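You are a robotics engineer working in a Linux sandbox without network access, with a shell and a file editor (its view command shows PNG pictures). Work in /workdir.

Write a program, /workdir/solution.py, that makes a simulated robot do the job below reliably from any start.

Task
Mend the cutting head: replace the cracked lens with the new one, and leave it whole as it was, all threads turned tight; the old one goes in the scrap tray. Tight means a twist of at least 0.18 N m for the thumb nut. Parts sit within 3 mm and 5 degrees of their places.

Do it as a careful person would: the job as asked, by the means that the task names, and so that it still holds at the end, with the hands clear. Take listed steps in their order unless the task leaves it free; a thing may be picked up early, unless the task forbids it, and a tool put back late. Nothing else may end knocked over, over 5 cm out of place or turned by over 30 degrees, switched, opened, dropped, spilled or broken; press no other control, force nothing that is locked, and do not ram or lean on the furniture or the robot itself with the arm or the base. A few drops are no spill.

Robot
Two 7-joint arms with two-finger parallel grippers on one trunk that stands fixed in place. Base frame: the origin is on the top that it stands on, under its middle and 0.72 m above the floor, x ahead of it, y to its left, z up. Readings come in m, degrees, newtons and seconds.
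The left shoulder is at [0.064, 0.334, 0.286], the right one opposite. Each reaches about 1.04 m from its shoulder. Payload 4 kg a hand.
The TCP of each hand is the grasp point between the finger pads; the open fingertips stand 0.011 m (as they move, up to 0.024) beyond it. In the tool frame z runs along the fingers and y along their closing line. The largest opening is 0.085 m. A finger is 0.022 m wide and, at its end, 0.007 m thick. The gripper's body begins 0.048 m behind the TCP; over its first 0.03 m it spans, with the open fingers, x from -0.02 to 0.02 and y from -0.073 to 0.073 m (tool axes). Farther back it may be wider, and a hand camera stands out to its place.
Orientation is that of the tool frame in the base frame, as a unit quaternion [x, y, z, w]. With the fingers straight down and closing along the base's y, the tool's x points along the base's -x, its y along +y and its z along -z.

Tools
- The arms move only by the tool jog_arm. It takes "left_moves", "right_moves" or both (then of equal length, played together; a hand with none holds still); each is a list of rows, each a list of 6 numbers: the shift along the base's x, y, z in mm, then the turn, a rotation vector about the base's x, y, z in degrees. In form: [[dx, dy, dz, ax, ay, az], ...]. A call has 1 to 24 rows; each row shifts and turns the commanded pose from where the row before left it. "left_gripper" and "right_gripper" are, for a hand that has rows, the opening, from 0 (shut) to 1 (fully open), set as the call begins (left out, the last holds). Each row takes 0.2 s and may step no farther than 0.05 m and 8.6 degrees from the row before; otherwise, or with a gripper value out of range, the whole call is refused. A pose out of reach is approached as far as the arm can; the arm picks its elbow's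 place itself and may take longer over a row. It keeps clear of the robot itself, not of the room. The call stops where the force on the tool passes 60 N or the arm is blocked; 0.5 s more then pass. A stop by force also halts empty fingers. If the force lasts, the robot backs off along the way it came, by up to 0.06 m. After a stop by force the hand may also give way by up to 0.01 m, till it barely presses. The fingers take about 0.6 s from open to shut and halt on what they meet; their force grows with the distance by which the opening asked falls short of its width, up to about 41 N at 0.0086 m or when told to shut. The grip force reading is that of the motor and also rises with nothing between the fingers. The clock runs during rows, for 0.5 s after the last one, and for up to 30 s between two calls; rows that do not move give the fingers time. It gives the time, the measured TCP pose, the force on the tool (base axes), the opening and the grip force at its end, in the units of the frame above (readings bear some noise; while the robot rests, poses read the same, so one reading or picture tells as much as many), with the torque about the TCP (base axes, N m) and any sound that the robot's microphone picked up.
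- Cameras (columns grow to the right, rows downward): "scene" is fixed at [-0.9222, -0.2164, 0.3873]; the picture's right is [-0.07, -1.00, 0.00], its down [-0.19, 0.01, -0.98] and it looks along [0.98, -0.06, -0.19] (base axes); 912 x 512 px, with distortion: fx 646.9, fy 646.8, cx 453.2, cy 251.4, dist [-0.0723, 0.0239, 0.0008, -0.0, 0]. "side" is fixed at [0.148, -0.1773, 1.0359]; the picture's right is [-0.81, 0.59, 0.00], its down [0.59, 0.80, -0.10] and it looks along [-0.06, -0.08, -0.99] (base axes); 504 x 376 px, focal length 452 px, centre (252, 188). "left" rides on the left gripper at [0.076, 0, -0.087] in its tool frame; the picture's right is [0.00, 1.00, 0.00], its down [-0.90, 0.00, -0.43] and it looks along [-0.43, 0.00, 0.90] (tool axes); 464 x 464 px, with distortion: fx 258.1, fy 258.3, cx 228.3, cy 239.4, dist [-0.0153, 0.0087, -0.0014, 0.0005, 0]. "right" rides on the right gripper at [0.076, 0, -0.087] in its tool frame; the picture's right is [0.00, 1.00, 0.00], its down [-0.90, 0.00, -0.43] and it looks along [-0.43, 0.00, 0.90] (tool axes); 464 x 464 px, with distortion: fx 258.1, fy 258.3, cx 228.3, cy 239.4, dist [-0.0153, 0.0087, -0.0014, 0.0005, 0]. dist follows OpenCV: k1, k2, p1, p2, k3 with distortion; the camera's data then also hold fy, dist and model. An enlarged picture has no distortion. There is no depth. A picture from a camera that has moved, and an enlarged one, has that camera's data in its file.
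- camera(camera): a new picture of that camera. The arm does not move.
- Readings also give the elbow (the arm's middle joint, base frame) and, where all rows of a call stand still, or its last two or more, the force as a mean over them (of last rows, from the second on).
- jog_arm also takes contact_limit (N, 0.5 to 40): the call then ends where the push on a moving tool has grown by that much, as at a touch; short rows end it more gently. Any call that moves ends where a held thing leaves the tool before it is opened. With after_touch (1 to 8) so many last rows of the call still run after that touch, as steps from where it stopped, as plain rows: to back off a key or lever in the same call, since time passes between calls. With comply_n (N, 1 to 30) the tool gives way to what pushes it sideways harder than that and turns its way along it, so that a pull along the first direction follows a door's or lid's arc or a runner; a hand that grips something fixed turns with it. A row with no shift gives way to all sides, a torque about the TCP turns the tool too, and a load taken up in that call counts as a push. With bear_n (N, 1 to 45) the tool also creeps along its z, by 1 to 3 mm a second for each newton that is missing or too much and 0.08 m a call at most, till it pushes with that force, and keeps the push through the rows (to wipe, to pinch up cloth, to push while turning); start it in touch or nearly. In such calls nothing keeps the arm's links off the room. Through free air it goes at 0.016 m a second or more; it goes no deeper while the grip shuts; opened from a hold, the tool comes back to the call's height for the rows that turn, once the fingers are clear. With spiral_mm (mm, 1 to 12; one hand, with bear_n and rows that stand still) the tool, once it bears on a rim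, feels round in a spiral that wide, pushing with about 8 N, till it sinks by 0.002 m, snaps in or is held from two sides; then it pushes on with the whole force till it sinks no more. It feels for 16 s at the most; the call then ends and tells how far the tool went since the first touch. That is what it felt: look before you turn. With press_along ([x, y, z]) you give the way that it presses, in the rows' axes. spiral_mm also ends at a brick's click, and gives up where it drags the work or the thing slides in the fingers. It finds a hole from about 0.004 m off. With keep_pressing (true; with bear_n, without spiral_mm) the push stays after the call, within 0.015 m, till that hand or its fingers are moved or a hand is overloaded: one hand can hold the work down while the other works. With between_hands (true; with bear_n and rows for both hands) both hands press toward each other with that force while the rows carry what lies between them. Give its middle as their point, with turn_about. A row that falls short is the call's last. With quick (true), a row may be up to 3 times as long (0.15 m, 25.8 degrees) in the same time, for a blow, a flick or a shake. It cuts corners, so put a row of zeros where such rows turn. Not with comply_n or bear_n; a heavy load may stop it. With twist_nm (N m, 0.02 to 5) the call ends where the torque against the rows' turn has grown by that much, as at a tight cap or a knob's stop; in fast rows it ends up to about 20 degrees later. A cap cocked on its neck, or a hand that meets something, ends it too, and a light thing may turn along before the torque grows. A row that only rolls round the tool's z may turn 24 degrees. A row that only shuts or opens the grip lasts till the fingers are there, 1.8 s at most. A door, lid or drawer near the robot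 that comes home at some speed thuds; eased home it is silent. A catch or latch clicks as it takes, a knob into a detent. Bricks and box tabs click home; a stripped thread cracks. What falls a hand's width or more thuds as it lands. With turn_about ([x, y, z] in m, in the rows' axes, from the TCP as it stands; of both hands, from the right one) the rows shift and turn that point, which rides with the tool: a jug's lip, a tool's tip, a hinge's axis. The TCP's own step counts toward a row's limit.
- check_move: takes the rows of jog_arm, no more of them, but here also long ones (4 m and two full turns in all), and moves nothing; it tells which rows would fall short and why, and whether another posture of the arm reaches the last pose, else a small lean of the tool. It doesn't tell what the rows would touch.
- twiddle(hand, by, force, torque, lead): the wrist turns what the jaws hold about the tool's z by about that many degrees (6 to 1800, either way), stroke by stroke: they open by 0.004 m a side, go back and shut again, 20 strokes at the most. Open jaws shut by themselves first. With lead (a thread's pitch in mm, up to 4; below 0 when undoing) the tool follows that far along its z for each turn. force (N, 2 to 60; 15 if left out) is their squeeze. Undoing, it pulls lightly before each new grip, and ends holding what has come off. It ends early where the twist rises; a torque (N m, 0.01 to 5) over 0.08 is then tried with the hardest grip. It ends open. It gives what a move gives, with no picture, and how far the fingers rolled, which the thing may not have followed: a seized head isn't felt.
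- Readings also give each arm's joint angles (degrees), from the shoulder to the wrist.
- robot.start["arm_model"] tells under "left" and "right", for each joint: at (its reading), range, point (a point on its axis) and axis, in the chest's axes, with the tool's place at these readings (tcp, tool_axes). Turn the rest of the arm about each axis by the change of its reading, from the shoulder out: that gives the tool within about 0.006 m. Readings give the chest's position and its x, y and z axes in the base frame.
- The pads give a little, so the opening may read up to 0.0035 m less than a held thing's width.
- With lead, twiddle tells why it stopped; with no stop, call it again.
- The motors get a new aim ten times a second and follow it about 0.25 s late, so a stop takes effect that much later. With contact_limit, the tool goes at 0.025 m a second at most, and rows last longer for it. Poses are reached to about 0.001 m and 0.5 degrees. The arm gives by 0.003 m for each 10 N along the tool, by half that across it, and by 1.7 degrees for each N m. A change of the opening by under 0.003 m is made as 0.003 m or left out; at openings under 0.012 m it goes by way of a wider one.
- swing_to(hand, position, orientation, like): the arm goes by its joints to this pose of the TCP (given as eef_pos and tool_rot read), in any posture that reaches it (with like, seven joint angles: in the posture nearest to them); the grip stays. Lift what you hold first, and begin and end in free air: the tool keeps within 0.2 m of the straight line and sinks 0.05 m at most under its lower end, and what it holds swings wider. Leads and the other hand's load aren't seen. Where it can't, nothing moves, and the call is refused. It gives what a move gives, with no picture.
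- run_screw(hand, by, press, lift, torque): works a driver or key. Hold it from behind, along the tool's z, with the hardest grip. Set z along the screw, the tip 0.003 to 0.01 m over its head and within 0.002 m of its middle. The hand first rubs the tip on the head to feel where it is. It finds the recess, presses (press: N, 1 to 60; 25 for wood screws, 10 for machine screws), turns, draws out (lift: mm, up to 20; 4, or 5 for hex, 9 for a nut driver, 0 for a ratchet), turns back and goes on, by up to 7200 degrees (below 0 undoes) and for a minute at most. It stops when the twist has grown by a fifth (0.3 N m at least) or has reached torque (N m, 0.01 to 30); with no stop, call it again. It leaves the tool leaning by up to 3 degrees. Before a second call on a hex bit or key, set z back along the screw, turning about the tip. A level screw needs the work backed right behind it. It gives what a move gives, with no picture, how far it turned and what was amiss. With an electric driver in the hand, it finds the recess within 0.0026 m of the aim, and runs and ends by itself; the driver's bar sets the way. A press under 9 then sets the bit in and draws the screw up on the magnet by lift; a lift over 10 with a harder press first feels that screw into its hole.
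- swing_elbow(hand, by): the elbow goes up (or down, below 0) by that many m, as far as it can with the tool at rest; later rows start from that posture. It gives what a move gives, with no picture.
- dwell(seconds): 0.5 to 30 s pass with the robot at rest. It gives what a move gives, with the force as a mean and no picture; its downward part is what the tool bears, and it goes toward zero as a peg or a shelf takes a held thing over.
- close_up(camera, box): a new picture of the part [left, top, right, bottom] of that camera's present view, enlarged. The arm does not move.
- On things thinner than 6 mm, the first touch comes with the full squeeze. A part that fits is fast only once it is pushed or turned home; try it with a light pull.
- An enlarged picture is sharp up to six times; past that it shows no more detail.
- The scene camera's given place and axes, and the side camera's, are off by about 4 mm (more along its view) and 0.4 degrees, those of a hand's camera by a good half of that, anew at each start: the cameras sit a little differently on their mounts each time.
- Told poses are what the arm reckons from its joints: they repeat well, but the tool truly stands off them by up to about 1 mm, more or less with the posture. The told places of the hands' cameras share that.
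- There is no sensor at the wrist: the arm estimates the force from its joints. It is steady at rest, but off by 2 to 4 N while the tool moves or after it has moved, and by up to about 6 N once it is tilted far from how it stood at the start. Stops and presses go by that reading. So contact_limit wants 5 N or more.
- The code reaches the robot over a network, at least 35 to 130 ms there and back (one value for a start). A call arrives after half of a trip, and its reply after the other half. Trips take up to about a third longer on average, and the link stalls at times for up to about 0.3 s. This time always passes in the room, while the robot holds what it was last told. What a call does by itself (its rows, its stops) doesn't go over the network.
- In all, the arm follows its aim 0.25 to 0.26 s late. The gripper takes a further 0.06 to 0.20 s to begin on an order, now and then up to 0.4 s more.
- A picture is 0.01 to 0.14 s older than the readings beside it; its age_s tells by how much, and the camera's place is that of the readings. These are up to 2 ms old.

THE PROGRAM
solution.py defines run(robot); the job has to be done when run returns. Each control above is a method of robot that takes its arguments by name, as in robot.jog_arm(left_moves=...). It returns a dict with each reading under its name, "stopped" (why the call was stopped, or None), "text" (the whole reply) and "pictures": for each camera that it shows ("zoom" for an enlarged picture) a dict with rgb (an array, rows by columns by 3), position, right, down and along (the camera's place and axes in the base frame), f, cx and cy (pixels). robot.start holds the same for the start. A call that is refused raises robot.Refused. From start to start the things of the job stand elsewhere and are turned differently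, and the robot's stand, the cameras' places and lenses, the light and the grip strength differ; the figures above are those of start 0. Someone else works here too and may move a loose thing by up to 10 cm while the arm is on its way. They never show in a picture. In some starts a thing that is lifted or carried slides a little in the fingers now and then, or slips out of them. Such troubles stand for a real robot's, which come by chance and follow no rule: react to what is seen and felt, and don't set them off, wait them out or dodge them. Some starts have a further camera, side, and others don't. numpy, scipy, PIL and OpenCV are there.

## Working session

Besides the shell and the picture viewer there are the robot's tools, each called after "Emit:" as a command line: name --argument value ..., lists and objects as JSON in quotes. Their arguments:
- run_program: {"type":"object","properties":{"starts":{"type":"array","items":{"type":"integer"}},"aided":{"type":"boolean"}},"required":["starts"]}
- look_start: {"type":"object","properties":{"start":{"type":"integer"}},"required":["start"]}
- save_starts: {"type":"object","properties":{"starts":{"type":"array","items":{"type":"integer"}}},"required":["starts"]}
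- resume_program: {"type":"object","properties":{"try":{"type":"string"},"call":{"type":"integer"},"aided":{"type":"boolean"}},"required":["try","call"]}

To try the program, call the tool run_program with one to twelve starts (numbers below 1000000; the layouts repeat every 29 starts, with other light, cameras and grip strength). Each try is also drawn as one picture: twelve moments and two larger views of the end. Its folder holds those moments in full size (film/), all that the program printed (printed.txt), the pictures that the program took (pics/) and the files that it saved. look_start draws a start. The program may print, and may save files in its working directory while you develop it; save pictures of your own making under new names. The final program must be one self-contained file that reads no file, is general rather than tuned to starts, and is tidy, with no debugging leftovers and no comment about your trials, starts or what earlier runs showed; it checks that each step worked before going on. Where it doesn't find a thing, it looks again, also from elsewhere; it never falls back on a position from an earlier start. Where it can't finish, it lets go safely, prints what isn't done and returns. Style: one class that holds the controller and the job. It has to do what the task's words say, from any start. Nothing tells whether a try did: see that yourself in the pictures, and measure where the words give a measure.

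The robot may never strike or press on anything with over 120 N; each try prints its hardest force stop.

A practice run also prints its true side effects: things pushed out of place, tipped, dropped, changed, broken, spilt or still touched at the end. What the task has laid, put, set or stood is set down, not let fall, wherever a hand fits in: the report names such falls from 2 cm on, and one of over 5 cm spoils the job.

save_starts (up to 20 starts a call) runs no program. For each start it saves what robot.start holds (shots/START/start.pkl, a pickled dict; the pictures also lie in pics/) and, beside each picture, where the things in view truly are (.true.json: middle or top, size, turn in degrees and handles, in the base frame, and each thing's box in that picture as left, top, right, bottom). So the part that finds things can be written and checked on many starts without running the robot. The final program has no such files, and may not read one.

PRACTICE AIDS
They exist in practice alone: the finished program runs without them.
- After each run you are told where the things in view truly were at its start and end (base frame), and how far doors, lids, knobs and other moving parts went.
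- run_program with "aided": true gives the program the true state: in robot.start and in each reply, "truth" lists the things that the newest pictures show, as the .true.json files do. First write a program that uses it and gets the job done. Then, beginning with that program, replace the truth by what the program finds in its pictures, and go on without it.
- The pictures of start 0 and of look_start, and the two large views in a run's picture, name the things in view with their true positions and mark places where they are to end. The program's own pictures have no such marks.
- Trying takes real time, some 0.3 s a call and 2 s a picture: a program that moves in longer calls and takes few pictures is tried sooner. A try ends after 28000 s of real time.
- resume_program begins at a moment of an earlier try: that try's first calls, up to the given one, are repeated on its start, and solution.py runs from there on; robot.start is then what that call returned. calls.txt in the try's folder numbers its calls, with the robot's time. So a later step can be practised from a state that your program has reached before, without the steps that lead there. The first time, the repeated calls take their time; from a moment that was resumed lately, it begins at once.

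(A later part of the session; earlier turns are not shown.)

```bash
cd /workdir/dev; sed -n 1,420p main.py
```

```text
"""Mend the cutting head: take it apart, swap the lens, build it up again and tighten the nuts.

Lengths are in m and angles in degrees. A pose is a 4 x 4 matrix; a state is the same as
(x, y, z, yaw, pitch, roll). A part's frame lies in the middle of its underside. A hand's frame
lies in its TCP, with z toward the wrist and x toward the camera. An outline is a rounded
rectangle: (half length, half width, corner radius).
"""
import itertools
import re
from collections import Counter
from types import SimpleNamespace

import cv2
import numpy as np
from scipy.ndimage import distance_transform_edt, gaussian_filter1d
from scipy.optimize import least_squares
from scipy.spatial.distance import cdist
from scipy.spatial.transform import Rotation

# The robot.
SIDE = {'left': 1, 'right': -1}
OTHER = {'left': 'right', 'right': 'left'}
UPPER_ARM, FOREARM, WRIST = 0.4207, 0.3144, 0.3095
FULL_OPENING, OPENING, STROKE_OPENING = 0.085, 0.044, 0.034
FINGERTIP, PAD, PAD_END = 0.0235, 0.016, 0.019
MOST_LEAN = 58
CAMERA = np.array([0.076, 0.0, 0.087])
FINGERS_IN_VIEW = 0.07  # so far below the camera's axis, the black fingers begin
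STATIONS = ((0.34, 0.24, -10), (0.30, 0.21, -85), (0.36, 0.45, 50), (0.52, 0.22, -10), (0.2, 0.66, 120))
STATION_HEIGHT = 0.40
FOLDED = np.array([0, -25, 110, 80, 23, 92, 0])

# The things.
PLATE = (0.04608, 0.01808, 0.0083)
KNOB, SHANK, HOLE, CONE, CONE_TIP = (0.0127,) * 3, (0.0065,) * 3, (0.0033,) * 3, (0.012,) * 3, (0.004,) * 3
TRAY, TRAY_INSIDE = (0.075, 0.055, 0.002), (0.067, 0.047, 0.002)
TRAY_FLOOR = 0.004
NUT_SLOPE = 74.5  # the tilt of a nut that lies on its knob's rim and its shank's tip
NOZZLE_SLOPE = 126.4  # the tilt of the nozzle block when it lies on a long edge and its cone
TIPPING = 52  # a plate set on a long edge at this tilt settles flat
HEAD_FOOT = (((0.05, 0.039, 0.002), 0.005), ((0.071, 0.012, 0.002), 0.008),
             ((0.03, 0.025, 0.002), 0.015), (PLATE, 0.036))
STUD, STUD_TOP, THREAD_TOP, HEAD_TOP = 0.034, 0.094, 0.090, 0.119
LEAD = 0.001 / 360
THREAD = (THREAD_TOP - 0.084) / LEAD
TIGHT = ((12, 0.23), (36, 0.19))  # so many torque readings in a row with this mean, in N m
OVER_STUDS, OVER_BENCH = 0.110, 0.055
PUSH = 0.055
LOOSE = ('bench', 'tray', 'astray')

# Colours, once the bench is balanced to BENCH_RGB: ranges of hue, saturation and value.
BENCH_RGB = np.array([0.33, 0.49, 0.42])
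COLOURS = {
    'green': ((132, 172), (0.17, 0.6), (0.16, 0.85)),
    'gold': ((36, 64), (0.33, 1), (0.3, 9)),
    'red': ((-18, 14), (0.45, 1), (0.1, 9)),
    'blue': ((200, 238), (0.45, 1), (0.3, 9)),
    'copper': ((10, 38), (0.45, 1), (0.2, 9)),
    'silver': ((-30, 330), (0, 0.17), (0.42, 9)),
    'black': ((-30, 330), (0, 1), (0, 0.3)),
}
SURE, DOUBTFUL, ROUGH = 0.6, 0.48, 0.4  # qualities of a sighting

# The map of the bench.
CELL, CORNER, CELLS = 0.0025, np.array([-0.3, -0.9]), (480, 720)
COARSE = 4
POST = 1.0  # the height that stands for the robot's own posts
LEVELS = np.array([0, 0.015, 0.03, 0.05, 0.07, 0.09, 0.12, 0.15, 0.18, 0.21, 0.24, 0.275])


def frame(x=0.0, y=0.0, z=0.0, yaw=0.0, pitch=0.0, roll=0.0):
    """The pose of a state; arrays give a stack of poses."""
    state = np.stack(np.broadcast_arrays(x, y, z, yaw, pitch, roll), -1).astype(float)
    pose = np.zeros(state.shape[:-1] + (4, 4))
    turn = Rotation.from_euler('ZYX', state[..., 3:].reshape(-1, 3), degrees=True)
    pose[..., :3, :3] = turn.as_matrix().reshape(state.shape[:-1] + (3, 3))
    pose[..., :3, 3] = state[..., :3]
    pose[..., 3, 3] = 1
    return pose


def state_of(pose):
    angles = np.stack([np.arctan2(pose[..., 1, 0], pose[..., 0, 0]),
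                       -np.arcsin(np.clip(pose[..., 2, 0], -1, 1)),
                       np.arctan2(pose[..., 2, 1], pose[..., 2, 2])], -1)
    return np.concatenate([pose[..., :3, 3], np.degrees(angles)], -1)


def carry(pose, points):
    return np.asarray(points) @ np.swapaxes(pose[..., :3, :3], -1, -2) + pose[..., None, :3, 3]


def wrap(angle):
    return (angle + 180) % 360 - 180


def combinations(*values):
    """Every combination of the values, as one flat array for each of them."""
    return [axis.ravel() for axis in np.meshgrid(*values, indexing='ij')]


def line(start, end, step, turn):
    """States from just after start up to end, no more than a step and a turn apart."""
    change = end - start
    count = max(1, np.ceil(np.linalg.norm(change[:3]) / step), np.ceil(np.abs(change[3:]).sum() / turn))
    return start + change * np.arange(1, count + 1)[:, None] / count


def outside(outline, x, y):
    """How far points lie outside an outline; below 0 within it."""
    length, width, radius = outline
    x, y = np.abs(x) - length + radius, np.abs(y) - width + radius
    return np.hypot(np.maximum(x, 0), np.maximum(y, 0)) + np.minimum(np.maximum(x, y), 0) - radius


def rim(outline, z=0.0, spacing=0.003):
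    """Points along an outline, and their outward normals."""
    length, width, radius = outline
    count = max(2, round(1.6 * radius / spacing))
    angles = np.radians((np.arange(4 * count) + 0.5) * 90 / count)
    normals = [np.c_[np.cos(angles), np.sin(angles)]]
    points = [np.sign(normals[0]) * (length - radius, width - radius) + radius * normals[0]]
    for normal in np.array([(1, 0), (-1, 0), (0, 1), (0, -1)]):
        half = (width if normal[0] else length) - radius
        steps = np.linspace(-half, half, round(2 * half / spacing))[:, None]
        points.append(normal * (length, width) + steps * normal[::-1])
        normals.append(normal + 0 * steps)
    points, normals = np.vstack(points), np.vstack(normals)
    return np.c_[points, np.full(len(points), z)], np.c_[normals, np.zeros(len(points))]


def prism(outline, low, high, spacing=0.008):
    return np.vstack([rim(outline, z, spacing)[0] for z in (low, high)])


def project(picture, points):
    ray = points - picture['position']
    depth = np.maximum(ray @ picture['along'], 1e-3)
    x, y = ray @ picture['right'] / depth, ray @ picture['down'] / depth
    k1, k2, p1, p2, k3 = picture.get('dist', np.zeros(5))
    x, y = np.clip(x, -2, 2), np.clip(y, -2, 2)
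    r = x * x + y * y
    gain = 1 + r * (k1 + r * (k2 + r * k3))
    u = x * gain + 2 * p1 * x * y + p2 * (r + 2 * x * x)
    v = y * gain + 2 * p2 * x * y + p1 * (r + 2 * y * y)
    return np.stack([picture['cx'] + picture['f'] * u, picture['cy'] + picture.get('fy', picture['f']) * v], -1)


def silhouette(picture, pose, pieces):
    """Points on the contour that a body of convex pieces shows in a picture, and the contour's way there."""
    pixels = [project(picture, carry(pose, piece)).astype(np.float32) for piece in pieces]
    hulls = [cv2.convexHull(corners, clockwise=True, returnPoints=False)[:, 0] for corners in pixels]
    points, ways = [], []
    for piece, hull in zip(pieces, hulls):
        for corner, way in zip(piece[hull], piece[np.roll(hull, -1)] - piece[hull]):
            count = max(1, round(15 * np.linalg.norm(way) / np.ptp(piece)))
            points += [corner + way * (k + 0.5) / count for k in range(count)]
            ways += [way / np.linalg.norm(way)] * count
    shown = [all(cv2.pointPolygonTest(corners[hull], pixel, True) < 0.5 for corners, hull in zip(pixels, hulls))
             for pixel in project(picture, carry(pose, points)).tolist()]
    return np.array(points)[shown], np.array(ways)[shown]


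def sample(image, pixels, border=cv2.BORDER_CONSTANT):
    pixels = pixels.astype(np.float32)
    return cv2.remap(image, pixels[..., 0], pixels[..., 1], cv2.INTER_LINEAR, borderMode=border)


def look_up(grid, points):
    index = np.clip(np.rint((points[..., :2] - CORNER) / CELL).astype(int), 0, np.array(CELLS) - 1)
    return grid[index[..., 0], index[..., 1]]


def stamp(grid, points, value):
    """Fill the convex hull of the points in a map."""
    corners = np.rint((points[:, :2] - CORNER) / CELL).astype(np.int32)[:, ::-1]
    cv2.fillConvexPoly(grid, cv2.convexHull(np.ascontiguousarray(corners)), float(value))


def widen(grid, margin):
    size = 2 * round(margin / CELL) + 1
    return cv2.dilate(grid, cv2.getStructuringElement(cv2.MORPH_ELLIPSE, (size, size)))


class HeadMender:
    """Controls both arms and does the job."""

    def __init__(self, robot):
        self.robot = robot
        self.reading = dict(robot.start)
        self.chest = np.array(robot.start['chest position'])
        self.shoulder = {hand: self.chest + (*robot.start['arm_model'][hand]['point'][0][:2], 0) for hand in SIDE}
        self.aim = {hand: self.measured(hand) for hand in SIDE}
        self.hand = None
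        self.fitter = None
        self.folded = {}
        self.rest = {}
        self.held = None
        self.grasp = None
        self.planned_grasp = None
        self.hand_points = self.hand_model(OPENING)

        self.balance = {}
        self.camera_error = {}
        self.head_measured_by = None
        x, y = np.meshgrid(*(CORNER[i] + CELL * np.arange(CELLS[i]) for i in (0, 1)), indexing='ij')
        self.ground = np.stack([x, y, 0 * x], -1)
        self.relief = np.full(CELLS, LEVELS[-1], np.float32)
        self.bench = np.zeros(CELLS, np.float32)
        self.crest = np.zeros(CELLS, np.float32)

        self.head = self.thing('cutting head', 'silver', PLATE, 0.084)
        self.tray = self.thing('scrap tray', 'red', TRAY, 0.03)
        self.old_lens = self.thing('cracked lens', 'gold', PLATE, 0.012, frame(z=0.036))
        self.new_lens = self.thing('new lens', 'gold', PLATE, 0.012, frame(z=0.036))
        self.covers = [self.thing('spacer plate', 'red', PLATE, 0.010, frame(z=0.048)),
                       self.thing('window cell', 'blue', PLATE, 0.012, frame(z=0.058)),
                       self.thing('nozzle block', 'silver', PLATE, 0.014, frame(z=0.070),
                                  [prism(PLATE, 0, 0.014), np.vstack([rim(CONE, 0.014)[0], rim(CONE_TIP, 0.033)[0]])])]
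        self.nuts = [self.thing(name, 'black', KNOB, 0.035, frame(x=x, z=0.084),
                                [prism(KNOB, 0.0226, 0.035, 0.002), prism(SHANK, 0, 0.0226, 0.002)])
                     for name, x in (('first thumb nut', STUD), ('second thumb nut', -STUD))]
        self.parts = [self.old_lens, self.new_lens, *self.covers, *self.nuts]
        self.idle_twists = {hand: [] for hand in SIDE}

    @staticmethod
    def thing(name, colour, outline, height, seat=None, pieces=None):
        """A thing's record. Its place is 'head', 'bench', 'tray' or 'hand'; 'astray' where it has
        toppled or lies on something else; None while unknown. Misses count the failed grasps, and
        balks how often a hand that held it found no way to a place."""
        pieces = pieces or [prism(outline, 0, height)]
        return SimpleNamespace(name=name, colour=colour, outline=outline, height=height, seat=seat,
                               pieces=pieces, shell=np.vstack(pieces), middle=pieces[0].mean(0),
                               is_nut=outline == KNOB, pose=None, place=None, tight=True, misses=0, balks=Counter())

    # ---------------------------------------------------------------- the job

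    def mend(self):
        try:
            self.survey()
            self.choose_hand()
            for part in (*self.nuts, *self.covers[::-1]):
                self.bring(part, 'bench')
            self.bring(self.old_lens, 'tray' if self.can_bring(self.old_lens, self.hand, 'tray') else 'bench')
            for part in (self.new_lens, *self.covers, *self.nuts):
                self.bring(part, 'head')
            if self.old_lens.place == 'tray':
                self.revisit_tray()
            self.bring(self.old_lens, 'tray')
        except (RuntimeError, self.robot.Refused) as trouble:
            print(f'Stopped: {trouble}.')
        try:
            self.withdraw()
        except (RuntimeError, self.robot.Refused) as trouble:
            print(f'The hand could not withdraw: {trouble}.')
        self.report()

    def report(self):
        undone = [f'the {part.name} is not on the head' for part in self.parts[1:] if part.place != 'head']
        undone += [f'the {nut.name} is not tightened' for nut in self.nuts if not nut.tight]
        if self.old_lens.place != 'tray':
            undone.append('the cracked lens is not in the scrap tray')
        print('Not done: ' + '; '.join(undone) + '.' if undone else 'The cutting head is mended.')

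    def withdraw(self):
        """Set down whatever is still held and take the hand clear of the work."""
        if self.hand is None:
            return
        if self.still_held() and self.held.place == 'hand':
            part = self.held
            if not self.put(part, 'bench'):
                self.lower(frame(z=-carry(self.held_pose(), part.shell)[:, 2].min()) @ frame(*self.aim[self.hand]), 0.005)
                part.place, part.pose = 'astray', self.held_pose()
        self.release()
        self.rise(max(0.16 - self.aim[self.hand][2], 0))
        self.travel(self.station(self.hand, 0))

    def survey(self):
        """Look the bench over with both hand cameras, map it and find head, new lens and tray."""
        for height, radius in ((0.02, 1.0), (0.1, 0.59)):
            goals = {}
            for hand, state in self.aim.items():
                out = state[:2] - self.shoulder[hand][:2]
                place = self.shoulder[hand][:2] + out * min(1, radius / np.linalg.norm(out))
                goals[hand] = np.r_[place, np.clip(0.335, state[2], state[2] + height), state[3:]]
            self.move_both(goals)
        wanted = (self.head, self.new_lens, self.tray)
        for number in range(len(STATIONS)):
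            if number >= 3 and all(thing.place for thing in wanted):
                break
            self.move_both({hand: state_of(self.station(hand, number)) for hand in SIDE})
            for hand in SIDE:
                self.rest.setdefault(hand, self.reading[hand + '_joint angles'])
                picture = self.look(hand)
                for thing in wanted:
                    if thing.place is None:
                        self.find(thing, picture, ROUGH)
        self.move_both({hand: state_of(self.station(hand, 0)) for hand in SIDE})
        for thing in wanted:
            if thing.place is None:
                raise RuntimeError(f'the {thing.name} is nowhere to be seen')
        for part in (self.old_lens, *self.covers, *self.nuts):
            part.place, part.pose = 'head', self.head.pose @ part.seat

    def choose_hand(self):
        """Work with the arm that gets at all the seats with the plainest grasps."""
        def awkwardness(hand):
            return sum(next((rank for rank, grasp in enumerate(self.grasps(part))
                             if len(self.seatings(part, hand, grasp))), 99) for part in (self.old_lens, *self.nuts))
        self.fitter = min(SIDE, key=awkwardness)
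        self.take_turn(self.fitter, self.head.pose)

    def bring(self, part, place):
        """Get a part to the head, the bench or the tray, whatever happens to it on the way."""
        for tries_left in range(12, -1, -1):
            if part.place is None:
                self.search(part)
            if part.place == place and (part.tight or place != 'head'):
                return
            if self.held or not tries_left:
                break
            stop = self.approach(part, place)
            if stop is None:
                self.make_way(part)
            elif self.pick(part):
                self.put(part, stop)
        raise RuntimeError(f'the {part.name} would not go to the {place}')

    def approach(self, part, place):
        """Put a hand over the part, set for a grasp. Gives where that grasp can take the part: to the
        place itself, or to the bench, to be taken anew there; None if neither hand gets at it."""
        for stop in dict.fromkeys((place, 'bench')):
            for hand in sorted((self.hand, OTHER[self.hand]), key=lambda hand: part.balks[hand, stop]):
                if not self.can_bring(part, hand, stop):
                    continue
                at_head = 'head' in (part.place, stop)
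                self.take_turn(hand, self.head.pose if at_head else part.pose)
                if at_head and self.head_measured_by != hand:
                    self.measure_head()
                options = self.options(part, hand, stop)
                tried = list(itertools.islice(options, part.misses + 2 * part.balks[hand, stop]))
                for grasp, pose in itertools.chain(itertools.islice(options, 8), tried):
                    if self.travel(self.lifted(pose, part.place) @ grasp, pose @ grasp):
                        self.grasp, self.planned_grasp, part.pose = grasp, grasp, pose
                        return stop
        return None

    def make_way(self, part):
        """For a part that no grasp gets at: look at it again from elsewhere; if that does not help,
        shift a part that lies close by, or else push it into the open."""
        if part.place == 'head':
            raise RuntimeError(f'neither hand gets at the {part.name}')
        part.misses += 1
        self.clear_map(part, part.pose)
        if part.misses > 1:
            for other in self.neighbours(part):
                if self.approach(other, 'bench'):
                    if self.pick(other):
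                        self.put(other, 'bench')
                    if other.place is None:
                        self.search(other)
                    return
            if any(self.push(part, hand) for hand in (self.hand, OTHER[self.hand])):
                part.misses = 0
        self.search(part, skip=max(part.misses, 1))

    def neighbours(self, part):
        """The loose parts that lie within a finger's room of a part, the nearest first."""
        gaps = [(cdist(carry(part.pose, part.shell), carry(other.pose, other.shell)).min(), other)
                for other in self.parts if other is not part and other.place in LOOSE]
        return [other for gap, other in sorted(gaps, key=lambda pair: pair[0]) if gap < 0.022]

    def push(self, part, hand):
        """Give the part a gentle push with the fingers shut. Tells whether the hand found a way to."""
        pushes = self.pushes(part, hand)
        if not pushes:
            return False
        self.take_turn(hand, part.pose)
        self.grip(0)
        start, end = next((push for push in pushes if self.travel(self.lifted(push[0], 'bench'), push[0])), (None,) * 2)
        if start is not None:
            if self.lower(start, 0.005) < 0.003:
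                self.drive(line(self.aim[hand], self.unwound(end), 0.005, 6), contact_limit=8)
            self.rise(2 * OVER_BENCH)
        self.release()
        return start is not None

    def pick(self, part):
        """From over the part: take it and lift it clear. Tells whether it is held."""
        source = part.place
        if source != 'head' and not (self.in_place(part, 0.008) and part.place != 'head'):
            return False
        over = self.lifted(part.pose, source) @ self.grasp
        self.align(over)
        taken = self.lower(part.pose @ self.grasp, 0.005) < 0.003 and self.take_hold(part)
        if taken and source == 'head' and part.is_nut:
            taken = self.unscrew(part)
        if taken:
            part.place, part.misses = 'hand', 0
        else:
            part.misses += 1
            self.release()
        self.rise(over[2, 3] - self.aim[self.hand][2])
        if not taken:
            self.inspect(part)
        return self.still_held()

    def put(self, part, place):
        """Carry the held part to a place and leave it there; failing that, on the bench."""
        for attempt in range(7):
            grasp = self.planned_grasp
            goal = next((goal for goal in self.goals(part, self.hand, grasp, place)[:8]
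                         if self.travel(self.lifted(goal, place) @ grasp, goal @ grasp)), None)
            if not self.still_held() or goal is None and place == 'bench':
                return
            if goal is not None:
                if place == 'head' or attempt:
                    self.measure_grasp(part)
                if (place != 'tray' or self.tray_in_place()) and self.leave(part, goal, place):
                    return
```

```bash
cd /workdir/dev; sed -n 420,900p main.py
```

```text
                    return
            if goal is None or attempt > 2 and place != 'bench':
                part.balks[self.hand, place] += 1
                place = 'bench'

    def leave(self, part, goal, place):
        """From over its goal: set the part down, let go and see where it is. Tells whether the hand is rid of it."""
        over = self.lifted(goal, place) @ self.grasp
        self.align(over)
        if not (self.thread_on(part, goal) if place == 'head' else self.set_down(part, goal)):
            self.rise(over[2, 3] - self.aim[self.hand][2])
            return not self.still_held()
        part.place, part.pose = place, goal
        if place != 'head' and not part.is_nut:
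            part.pose = frame(*goal[:2, 3], TRAY_FLOOR * (place == 'tray'), state_of(goal)[3])
        screwed = place == 'head' and part.is_nut and self.screw(part)
        self.release()
        self.rise(over[2, 3] - self.aim[self.hand][2])
        if screwed and self.is_down(part):
            part.tight = True
        elif place == 'tray' and not self.tray_in_place():
            part.place = None
        else:
            self.inspect(part)
        return True

    def set_down(self, part, goal):
        """Lower the held part till it rests. Where something is in the way, the map notes it."""
        left = self.lower(frame(z=-0.002) @ goal @ self.grasp, 0.005)
        if left > 0.009 and self.holding():
            stamp(self.relief, carry(goal, part.shell), left)
        return left <= 0.009 and self.holding()

    def thread_on(self, part, seat):
        """Lower the held part over the studs: a plate onto its seat, a nut to the start of the thread."""
        def at(height):
            return frame(z=height - seat[2, 3]) @ seat @ self.grasp
        self.align(at(STUD_TOP + 0.004))
        if self.lower(at(THREAD_TOP - 0.002), 0.0015) > 0.0035 and self.holding():
            self.drive(np.tile(self.aim[self.hand], (3, 1)), bear_n=8, spiral_mm=4)
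            self.aim[self.hand] = self.measured(self.hand)
        if not self.holding() or self.held_pose()[2, 3] > THREAD_TOP + 0.002:
            return False
        if part.is_nut:
            return True
        down = frame(*self.aim[self.hand])
        down[2, 3] = at(seat[2, 3] - 0.0015)[2, 3]
        return self.lower(down, 0.004, 12) < 0.004 and self.holding()

    def tray_in_place(self):
        """Tells whether the tray stands where it stood; if not, it is found anew."""
        stayed = self.in_place(self.tray, 0.004)
        if self.tray.place is None:
            self.search(self.tray)
        return stayed

    def revisit_tray(self):
        """See that the cracked lens still lies in the tray."""
        if any(self.travel(view) for view in self.views(self.tray.pose[:3, 3], 0.2, 0.06, 0.04)):
            if not (self.tray_in_place() and self.inspect(self.old_lens)):
                self.old_lens.place = None

    # ---------------------------------------------------------------- threads

    def unscrew(self, nut):
        """Turn the gripped nut stroke by stroke till it lifts off its stud. Tells whether it is held."""
        low, high = self.arc(nut, self.hand, self.planned_grasp)
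        turned, needed = 0, THREAD - 100 if nut.tight else 0
        nut.tight = False
        for _ in range(80):
            turned += self.turn(self.stroke(high, LEAD))
            if turned > needed and self.comes_free():
                return True
            if turned > 2 * THREAD:
                break
            if not self.regrip(nut, low, min(turned, THREAD) * LEAD):
                return False
        raise RuntimeError(f'the {nut.name} does not come off')

    def screw(self, nut):
        """Run the gripped nut down its thread, then go on in small steps till it is tight. The torque
        readings are noisy, so many are averaged. Tells whether the nut stayed on its stud."""
        low, high = self.arc(nut, self.hand, self.planned_grasp)
        turned, caught, twists = 0, False, []
        for _ in range(80):
            if turned < THREAD - 150:
                turned += self.turn(self.stroke(max(low, self.aim[self.hand][3] + turned - THREAD + 100), LEAD))
            if turned > 450 and not caught:
                caught = not self.comes_free()
                if not caught:
                    turned = 0
                    self.lower(frame(z=-0.006) @ frame(*self.aim[self.hand]), 0.0015)
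            for state in self.stroke(low, LEAD, 8) if turned >= THREAD - 150 else ():
                turned += self.turn([state])
                twists.append(self.twist() - np.mean(self.idle_twists[self.hand]))
                if any(len(twists) >= count and np.mean(twists[-count:]) >= twist for count, twist in TIGHT):
                    return True
            if turned > 2 * THREAD:
                break
            if not self.regrip(nut, high, max(THREAD - turned, 0) * LEAD):
                return False
        raise RuntimeError(f'the {nut.name} does not get tight')

    def is_down(self, nut):
        """See whether a nut has come down its stud all the way."""
        picture = self.zoom(self.hand, carry(nut.pose, nut.shell))
        pose, quality = self.fit(nut, picture, nut.pose, (0.0002, 0.0002, 0.004, 0, 0, 0))
        return quality > 0.25 and pose[2, 3] < nut.pose[2, 3] + 0.003

    def twist(self):
        return self.reading[self.hand + '_ft_torque'][2]

    def stroke(self, yaw, lead=0.0, rate=14):
        """States that turn the hand about the nut's axis toward a yaw, as far as the arm can, following the lead."""
        start = self.aim[self.hand]
        axis = (frame(*start) @ np.linalg.inv(self.grasp))[:2, 3]
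        if np.linalg.norm(axis - start[:2]) < 0.0008 and np.hypot(*start[4:]) < 0.8:
            axis = start[:2]
        else:
            rate = 8
        count = 1 + int(abs(yaw - start[3]) / rate)
        angles = np.linspace(0, yaw - start[3], count + 1)[1:25]
        states = state_of(frame(*axis, angles * lead, angles) @ frame(*-axis) @ frame(*start))
        states[:, 3] = start[3] + angles
        short = self.first_short(states)
        return states if short is None else states[:max(short - 1, 0)]

    def turn(self, states):
        """Go through the states; gives the angle turned."""
        yaw = self.aim[self.hand][3]
        self.drive(states)
        return abs(self.aim[self.hand][3] - yaw)

    def regrip(self, nut, yaw, height):
        """Let go of the nut, turn back to a yaw and take it again, at a height over its seat."""
        self.release(STROKE_OPENING)
        self.idle_twists[self.hand].append(self.twist())
        self.grasp = self.planned_grasp
        if self.turn(self.stroke(yaw)) < 15:
            return False
        self.idle_twists[self.hand].append(self.twist())
        self.resync()
        self.raise_elbow()
        x, y, z = (self.head.pose @ nut.seat)[:3, 3]
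        self.align(frame(x, y, z + height, self.aim[self.hand][3]) @ self.grasp, 0.001)
        return self.take_hold(nut)

    def comes_free(self):
        """Pull lightly on the gripped nut; go back down if the thread holds it."""
        start, height = self.aim[self.hand], self.measured(self.hand)[2]
        self.drive(line(start, start + (0, 0, 0.004, 0, 0, 0), 0.002, 8))
        if self.measured(self.hand)[2] - height > 0.002:
            return True
        self.drive([start])
        return False

    # ---------------------------------------------------------------- choosing grasps and places

    @staticmethod
    def grasps(part):
        """Poses of the hand in the part's frame, the plainest first. A nut is taken from above to turn it,
        at a slant to stand it up or to lay it down, and from its side or end to end to shift it.
        A plate is taken across its width, or by its faces when it is on edge."""
        if part.is_nut:
            above = frame(*part.middle, pitch=np.array([0, -6, 6, -12, 12])) @ frame(z=PAD)
            pitch = np.array([45, 35, -55, -48, 90, -90, 70, -70, 110, -110, 135, -135, 145, -145, 180])
            by_shank = np.abs(np.abs(pitch) - 140) < 10
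            around = frame(z=np.where(by_shank, 0.009, part.middle[2]), pitch=pitch) @ frame(z=PAD_END)
            lean, shift, yaw = combinations([0, -15, 15, -30], [0, -0.005, 0.005], [90, -90])
            ends = frame(z=part.height / 2, pitch=90) @ frame(y=shift, yaw=yaw, pitch=lean) @ frame(z=PAD_END)
            return np.concatenate([above, around, ends])
        pitch, shift = combinations([0, -6, 6, -12, 12, -18, 18, -30], [0, -0.012, 0.012, -0.022, 0.022, -0.03, 0.03])
        order = np.argsort(np.abs(pitch) + 700 * np.abs(shift), kind='stable')
        height = 0.0105 + 0.011 * np.sin(np.radians(np.abs(pitch)))
        across = frame(x=shift, z=height, pitch=pitch)[order]
        lean, shift, side = combinations([0, -15, 15], [0.03, -0.03], [1, -1])
        faces = frame(shift, side * 0.0115, part.height / 2, roll=-90 * side) @ frame(pitch=lean)
        return np.concatenate([across, faces]) @ frame(z=PAD)

    @staticmethod
    def stance(part, tilt):
        """The pose of a part that rests on the origin, tipped over by an angle: a plate about its length."""
        pose = (frame(pitch=tilt) if part.is_nut else frame(roll=tilt)) @ frame(*-part.middle)
        return frame(z=-carry(pose, part.shell)[:, 2].min()) @ pose

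    @staticmethod
    def likenesses(part):
        """The poses that the part's symmetry makes the same as its present one."""
        if not part.is_nut:
            return part.pose @ frame(yaw=np.array([0, 180]))
        x, y, z = part.pose[:3, 2]
        yaw, pitch = np.degrees([np.arctan2(y, x), np.arctan2(np.hypot(x, y), z)])
        return frame(*part.pose[:3, 3], yaw, pitch) @ frame(yaw=np.arange(0, 360, 20))

    @staticmethod
    def lifted(pose, place):
        return frame(z=OVER_STUDS - pose[..., 2, 3] if place == 'head' else OVER_BENCH) @ pose

    def can_bring(self, part, hand, place):
        return next(self.options(part, hand, place), None) is not None

    def options(self, part, hand, place):
        """Grasps that suit the part both where it is and at the place, each with the part's pose
        turned the way in which the hand takes it."""
        heights = self.terrain(without=part)
        for grasp in self.grasps(part):
            if part.place == 'head':
                poses = self.seatings(part, hand, grasp)
            else:
                poses = self.likenesses(part)
                poses = self.handiest(hand, poses[self.workable(hand, poses, grasp, part.place, heights)], grasp,
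                                      widen(heights, 0.012))
            if len(poses) and len(self.goals(part, hand, grasp, place)):
                for pose in poses[:2]:
                    yield grasp, pose

    def goals(self, part, hand, grasp, place):
        """Poses at a place in which a part so grasped can be set down, the best first."""
        return {'head': self.seatings, 'bench': self.parkings, 'tray': self.scrappings}[place](part, hand, grasp)

    def seatings(self, part, hand, grasp):
        seat = self.head.pose @ part.seat
        if part.is_nut:
            low, high = self.arc(part, hand, grasp) if grasp[2, 2] > 0.9 else (0, 0)
            return frame(*seat[:3, 3], (low + high) / 2 + np.array([0, -25, 25])) if high - low > 60 else []
        poses = seat @ frame(yaw=np.array([0, 180]))
        heights = self.terrain(without=self.head)
        return self.handiest(hand, poses[self.workable(hand, poses, grasp, 'head', heights)], grasp,
                             widen(heights, 0.012))

    def arc(self, nut, hand, grasp):
        """The widest range of yaws through which the hand can turn a nut on its stud."""
        x, y, z = (self.head.pose @ nut.seat)[:3, 3]
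        yaws = self.bearing(hand, np.array([x, y])) + np.arange(-150, 151, 5)
        heights = self.terrain(without=self.head)
        heights = np.maximum(widen(heights, 0.008), widen(heights * (heights == POST), 0.015))
        good = self.workable(hand, frame(x, y, z, yaws), grasp, 'head', heights)
        runs = [list(run) for fits, run in itertools.groupby(range(len(yaws)), good.__getitem__) if fits]
        run = max(runs, key=len, default=[0])
        trim = max(len(run) - 45, 0) // 2
        return yaws[run[trim]], yaws[run[-1 - trim]]

    def parkings(self, part, hand, grasp):
        """Poses on the bare bench, upright if the grasp allows. Else a plate is tipped so that it
        settles flat, and a nut is laid down such that it can be stood up from there."""
        heights = self.terrain(without=part)
        for tilt in (0, -90, 90, 180) if part.is_nut else (0, TIPPING, -TIPPING):
            stance = self.stance(part, tilt)
            if (stance @ grasp)[2, 2] < np.cos(np.radians(MOST_LEAN)):
                continue
            poses, found = self.spots(part, hand, stance, grasp, heights), []
            for first in range(0, len(poses), 400):
                some = poses[first:first + 400]
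                some = some[self.workable(hand, some, grasp, 'bench', widen(heights, 0.01))]
                if abs(tilt) == 90:
                    slanted = frame(*part.middle, 90 + tilt, 45) @ frame(z=PAD_END)
                    some = some[self.workable(hand, some, slanted, 'bench', widen(heights, 0.025))]
                found += list(some)
                if len(found) > 150:
                    break
            if found:
                return [found[rank] for rank in (0, 3, 8, 16, 30, 50, 90, 150) if rank < len(found)]
        return []

    def spots(self, part, hand, stance, grasp, heights):
        """Poses with room all round, the nearest to the head first, and well in from the bench's edge.
        What one arm may have to pass to the other goes where both reach."""
        inland = distance_transform_edt(self.bench) * CELL
        room = distance_transform_edt((heights == 0) & (inland > 0.02)) * CELL
        spots = self.ground[::5, ::5][room[::5, ::5] > part.outline[1] + 0.022]
        posts = [shoulder[:2] for shoulder in self.shoulder.values()] + [(0, 0)]
        spots = spots[(cdist(spots[:, :2], posts) > (0.18, 0.18, 0.15)).all(1)]
        index, yaws = combinations(np.arange(len(spots)), np.arange(0, 360, 30))
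        spots = spots[index]
        poses = frame(*spots.T, yaws + state_of(self.head.pose)[3]) @ stance
        gap = look_up(room, carry(poses, part.shell[::3])).min(1)
        good = (gap > 0.022) & self.in_reach(hand, self.lifted(poses, 'bench') @ grasp, 0.02)
        good &= self.in_reach(hand, poses @ grasp, 0.02)
        cost = np.linalg.norm(spots - self.head.pose[:3, 3], axis=1) + 4 * np.maximum(0.045 - gap, 0)
        cost += 2 * np.maximum(0.12 - look_up(inland, spots), 0) + 3 * np.maximum(0.06 - spots[:, 0], 0)
        cost += 0.0006 * np.abs(self.wrist_turn(hand, poses @ grasp))
        if part is self.old_lens or hand != self.fitter:
            away = np.linalg.norm(spots[:, :2] - self.shoulder[OTHER[hand]][:2], axis=1)
            cost += 20 * np.maximum(np.abs(away - 0.48) - 0.2, 0)
        return poses[good][np.argsort(cost[good])]

    def scrappings(self, part, hand, grasp):
        """Poses on the tray's floor, as level and as near its middle as the arm allows."""
        x, y, yaw, pitch, roll = combinations([0, -0.012, 0.012], [0, -0.008, 0.008], np.arange(0, 360, 15),
                                              [0, -6, 6], [0, -6, 6])
        poses = self.tray.pose @ frame(x, y, TRAY_FLOOR, yaw, pitch, roll)
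        poses[:, 2, 3] += TRAY_FLOOR - carry(poses, part.shell)[..., 2].min(1)
        fingers = carry(grasp, self.hand_points[self.hand_points[:, 2] < 0])
        points = carry(np.linalg.inv(self.tray.pose) @ poses, np.vstack([part.shell, fingers]))
        gap = -outside(TRAY_INSIDE, points[..., 0], points[..., 1]).max(1)
        cost = np.hypot(pitch, roll) - 1000 * np.minimum(gap, 0.014) + 0.03 * np.abs(self.wrist_turn(hand, poses @ grasp))
        poses = poses[gap > 0.006][np.argsort(cost[gap > 0.006])]
        return poses[self.workable(hand, poses, grasp, 'tray', self.terrain(without=part))][::2]

    def pushes(self, part, hand):
        """Pairs of poses between which the shut fingers push a part clear of what hems it in, the best first."""
        points, middle = carry(part.pose, part.shell), carry(part.pose, [part.middle])[0]
        bottom, top = points[:, 2].min(), points[:, 2].max()
        others = self.terrain(without=part)
        room = distance_transform_edt((others < bottom + 0.003) & (self.bench > 0)) * CELL
        angle, back, tip, yaw, pitch = combinations(np.radians(np.arange(0, 360, 15)), [0.03, 0.045, 0.065],
                                                    [0.004, 0.012, 0.024], np.arange(0, 360, 30), [0, 25, -25])
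        way = np.c_[np.cos(angle), np.sin(angle), 0 * angle]
        tip = bottom + tip + 0.011 * np.sin(np.radians(np.abs(pitch)))
        start = frame(*(middle - back[:, None] * way)[:, :2].T, tip, yaw, pitch) @ frame(z=FINGERTIP)
        end = frame(*PUSH * way.T) @ start
        gap = look_up(room, points[::3] + 0.75 * PUSH * way[:, None]).min(1)
        good = (tip < top - 0.002) & (gap > 0.004) & self.in_reach(hand, start, 0.006) & self.in_reach(hand, end, 0.006)
        shut = self.hand_model(0)
        for poses, hand_points, heights in ((start, shut, self.terrain()), (end, shut, others),
                                            ((start + end) / 2, shut, others),
                                            (frame(z=2 * OVER_BENCH) @ end, self.hand_points, others)):
            good[good] = self.clearance(poses[good], hand_points, heights) > 0
        cost = back + tip - 2 * np.minimum(gap, 0.04) + 0.0001 * np.abs(self.wrist_turn(hand, start))
        return [(start[k], end[k]) for k in np.flatnonzero(good)[np.argsort(cost[good])][:24:3]]

    def handiest(self, hand, poses, grasp, heights):
        """The poses in order: first those with room for the hand and with the wrist least turned."""
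        cramped = self.clearance(poses @ grasp, self.hand_points, heights) < 0
        return poses[np.argsort(np.abs(self.wrist_turn(hand, poses @ grasp)) + 100 * cramped)]

    def workable(self, hand, poses, grasp, place, heights):
        """For which poses of a part the hand can come down to it without touching anything else."""
        low, high = poses @ grasp, self.lifted(poses, place) @ grasp
        good = self.in_reach(hand, low, 0.006) & self.in_reach(hand, high, 0.006)
        good &= (low[:, 2, 2] > np.cos(np.radians(MOST_LEAN))) & (np.abs(low[:, 2, 1]) < 0.63)
        good[good] = self.clearance(low[good], self.hand_points, heights) > -0.001
        return good

    # ---------------------------------------------------------------- models of the robot and the bench

    @staticmethod
    def hand_model(opening):
        """Points on the undersides of the fingers, the gripper's body, the camera and the wrist."""
        half = opening / 2
        slabs = ((0, -0.011, 0.011, half + 0.008), (0.015, -0.011, 0.011, half + 0.012),
                 (0.036, -0.019, 0.019, half + 0.015), (0.048, -0.02, 0.02, half + 0.032),
                 (0.085, -0.025, 0.025, 0.069), (0.095, 0.04, 0.102, 0.024))
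        points = [rim((0.046,) * 3, z, 0.012)[0] for z in (0.09, 0.2, WRIST)]
        for height, back, front, side in slabs:
            along = np.linspace(back, front, 2 + int((front - back) / 0.012))
            across = np.linspace(-side, side, 2 + int(side / 0.005))
            points.append(np.column_stack(combinations(along, across, height - FINGERTIP)))
        return np.vstack(points)

    def bearing(self, hand, points):
        out = points[..., :2] - self.shoulder[hand][:2]
        return np.degrees(np.arctan2(out[..., 1], out[..., 0]))

    def wrist_turn(self, hand, poses):
        """How far the last joint stands from the middle of its range."""
        return wrap(state_of(poses)[..., 3] - self.bearing(hand, poses[..., :3, 3] + WRIST * poses[..., :3, 2]))

    def in_reach(self, hand, poses, margin=0.0):
        """Whether the arm, elbow up, reaches the poses with a margin to spare, its forearm clear of the
        clutter and of the other arm."""
        wrist = poses[..., :3, 3] + WRIST * poses[..., :3, 2]
        out = wrist - self.shoulder[hand]
        span, level = np.linalg.norm(out, axis=-1), np.linalg.norm(out[..., :2], axis=-1)
        bend = np.arccos(np.clip((FOREARM ** 2 + span ** 2 - UPPER_ARM ** 2) / (2 * FOREARM * span), -1, 1))
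        slope = np.arctan2(out[..., 2], level) - bend
        forearm = np.concatenate([out[..., :2] * (np.cos(slope) / level)[..., None], np.sin(slope)[..., None]], -1)
        good = (span > 0.25 + 2 * margin) & (span < 0.731 - margin) & ((forearm * poses[..., :3, 2]).sum(-1) < 0.42)
        for points in (wrist, wrist - 0.08 * forearm, wrist - 0.16 * forearm):
            good &= points[..., 2] - 0.045 > look_up(self.crest, points)
            good &= np.linalg.norm((points - self.shoulder[OTHER[hand]])[..., :2], axis=-1) > 0.088
        return good & (np.abs(self.wrist_turn(hand, poses)) < 165 - 1000 * margin)

    def terrain(self, without=None):
        """A map of heights: clutter as the cameras saw it, and the known things by their shapes."""
        return np.maximum(self.clutter(), widen(self.solids(without), CELL))

    def clutter(self):
        heights = self.relief * self.bench
        for shoulder in self.shoulder.values():
            stamp(heights, rim((0.075,) * 3)[0] + shoulder, 0)
        return heights

    def solids(self, without=None):
        heights = np.zeros(CELLS, np.float32)
        for outline, top in ((TRAY, self.tray.height), (TRAY_INSIDE, TRAY_FLOOR)) if self.tray.place else ():
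            stamp(heights, carry(self.tray.pose, rim(outline)[0]), top)
        tops = [rim((0.04,) * 3, POST)[0] + shoulder for shoulder in self.shoulder.values()]
        tops += [rim((0.055,) * 3, 0.12)[0], rim((0.06, 0.025, 0.02), POST)[0] - (0.04, 0, 0)]
        with_head = self.head.place and without is not self.head
        if with_head:
            tops += [carry(self.head.pose, rim(outline, top)[0]) for outline, top in HEAD_FOOT]
            tops += [carry(self.head.pose, rim(SHANK, STUD_TOP)[0] + (x, 0, 0)) for x in (STUD, -STUD)]
        tops += [carry(part.pose, piece) for part in self.parts for piece in part.pieces
                 if part is not without and (part.place in LOOSE or part.place == 'head' and with_head)]
        for points in sorted(tops, key=lambda points: points[:, 2].max()):
            stamp(heights, points, points[:, 2].max())
        return heights

    @staticmethod
    def clearance(poses, points, heights):
        points = carry(poses, points)
        return (points[..., 2] - look_up(heights, points)).min(-1)

    def clear_map(self, thing, pose):
        """What the cameras took for clutter on and right beside a known thing is the thing itself."""
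        for outline in [foot for foot, _ in HEAD_FOOT] if thing is self.head else [thing.outline]:
            stamp(self.relief, carry(pose, prism(np.add(outline, 0.014), -0.01, thing.height + 0.01)), 0)

    def carve(self, picture):
        """Nothing stands where the camera sees through to the bare bench."""
        green = cv2.morphologyEx(self.mask(picture, 'green'), cv2.MORPH_OPEN, np.ones((3, 3)))
        green = cv2.morphologyEx(green, cv2.MORPH_CLOSE, np.ones((3, 3)))
        cells = cv2.resize(self.ground, None, fx=1 / COARSE, fy=1 / COARSE, interpolation=cv2.INTER_AREA)
        for level in LEVELS[LEVELS < picture['position'][2] - 0.05]:
            ray = cells + (0, 0, level) - picture['position']
            pixels = cv2.resize(project(picture, cells + (0, 0, level)), CELLS[::-1])
            steep = cv2.resize(np.linalg.norm(ray[..., :2], axis=-1) + 1.6 * ray[..., 2], CELLS[::-1]) < 0
            free = (sample(green, pixels) > 0.9) & steep
            self.relief[free] = np.minimum(self.relief[free], level)
        bare = cv2.erode((self.relief == 0).astype(np.uint8), np.ones((9, 9)))
        count, patches, stats, _ = cv2.connectedComponentsWithStats(bare)
        areas = stats[1:, cv2.CC_STAT_AREA]
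        if count > 1:
            self.bench[:] = 0
            stamp(self.bench, self.ground[np.isin(patches, 1 + np.flatnonzero(areas > 0.1 * areas.max()))], 1)
        self.crest = widen(self.clutter(), 0.06)

    # ---------------------------------------------------------------- seeing

    def picture(self, hand, reply, key):
        self.reading.update(reply)
        picture = {name: np.array(value, float) for name, value in reply['pictures'][key].items()
                   if name in ('rgb', 'position', 'right', 'down', 'along', 'f', 'fy', 'cx', 'cy', 'dist')}
        picture.update(hand=hand, hand_axes=frame(*self.measured(hand))[:3, :3])
        picture['position'] += picture['hand_axes'] @ self.camera_error.get(hand, np.zeros(3))
        rgb = picture['rgb'].astype(np.float32) / 255
        if hand not in self.balance:
            cast = np.log(np.maximum(rgb, 0.1) / BENCH_RGB)
            bench = (np.abs(cast @ (-0.5, 1, -0.5)) < 0.1) & (np.abs(cast @ (1, 0, -1)) < 0.6)
            if bench.mean() > 0.03:
                self.balance[hand] = (BENCH_RGB / np.median(rgb[bench], axis=0)).astype(np.float32)
        gains = self.balance.get(hand, np.ones(3, np.float32))
        picture['rgb'] = np.minimum(rgb * gains, gains.min())
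        picture['hsv'] = cv2.cvtColor(cv2.GaussianBlur(picture['rgb'], (0, 0), 0.7), cv2.COLOR_RGB2HSV)
        picture['hsv'][..., 0] = (picture['hsv'][..., 0] + 30) % 360 - 30
        return picture

    def look(self, hand):
        picture = self.picture(hand, self.robot.camera(camera=hand), hand)
        self.carve(picture)
        return picture

    def zoom(self, hand, points, margin=0.012):
        """An enlarged picture that shows the points."""
        pixels, scale = self.framing(hand, frame(*self.measured(hand)), points)
        size = len(self.robot.start['pictures'][hand]['rgb'])
        half = np.clip(np.ptp(pixels, axis=0).max() / 2 + margin * scale, size / 12, size / 2)
        middle = np.clip((pixels.min(0) + pixels.max(0)) / 2, half, size - half)
        box = [int(edge) for edge in (*(middle - half), *(middle + half))]
        return self.picture(hand, self.robot.close_up(camera=hand, box=box), 'zoom')

    def framing(self, hand, poses, points):
        """Where the hand's camera would show the points from these poses, and its pixels to the metre."""
        camera = dict(self.robot.start['pictures'][hand], position=CAMERA, right=np.array([0, -1, 0]),
                      down=np.array([-0.902, 0, 0.432]), along=np.array([-0.432, 0, -0.902]))
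        points = carry(np.linalg.inv(poses), points)
        return project(camera, points), camera['f'] / np.linalg.norm(points - CAMERA, axis=-1).mean()

    def mask(self, picture, colour):
        if colour not in picture:
            low, high = np.array(COLOURS[colour], float).T
            mask = (cv2.inRange(picture['hsv'], low, high) > 0).astype(np.float32)
            picture[colour] = mask * (1 - self.mask(picture, 'green')) if colour == 'black' else mask
        return picture[colour]

    def looks(self, thing):
        """The ways a thing may look from above. Each is a row of marks: (colour, height, region, the share
        of it in that colour that scores nothing, and the share that scores in full)."""
        if thing is self.head:
            return [(('black', HEAD_TOP - 0.004, lambda x, y: np.hypot(x - STUD, y) < 0.011, 0, 0.95),
```

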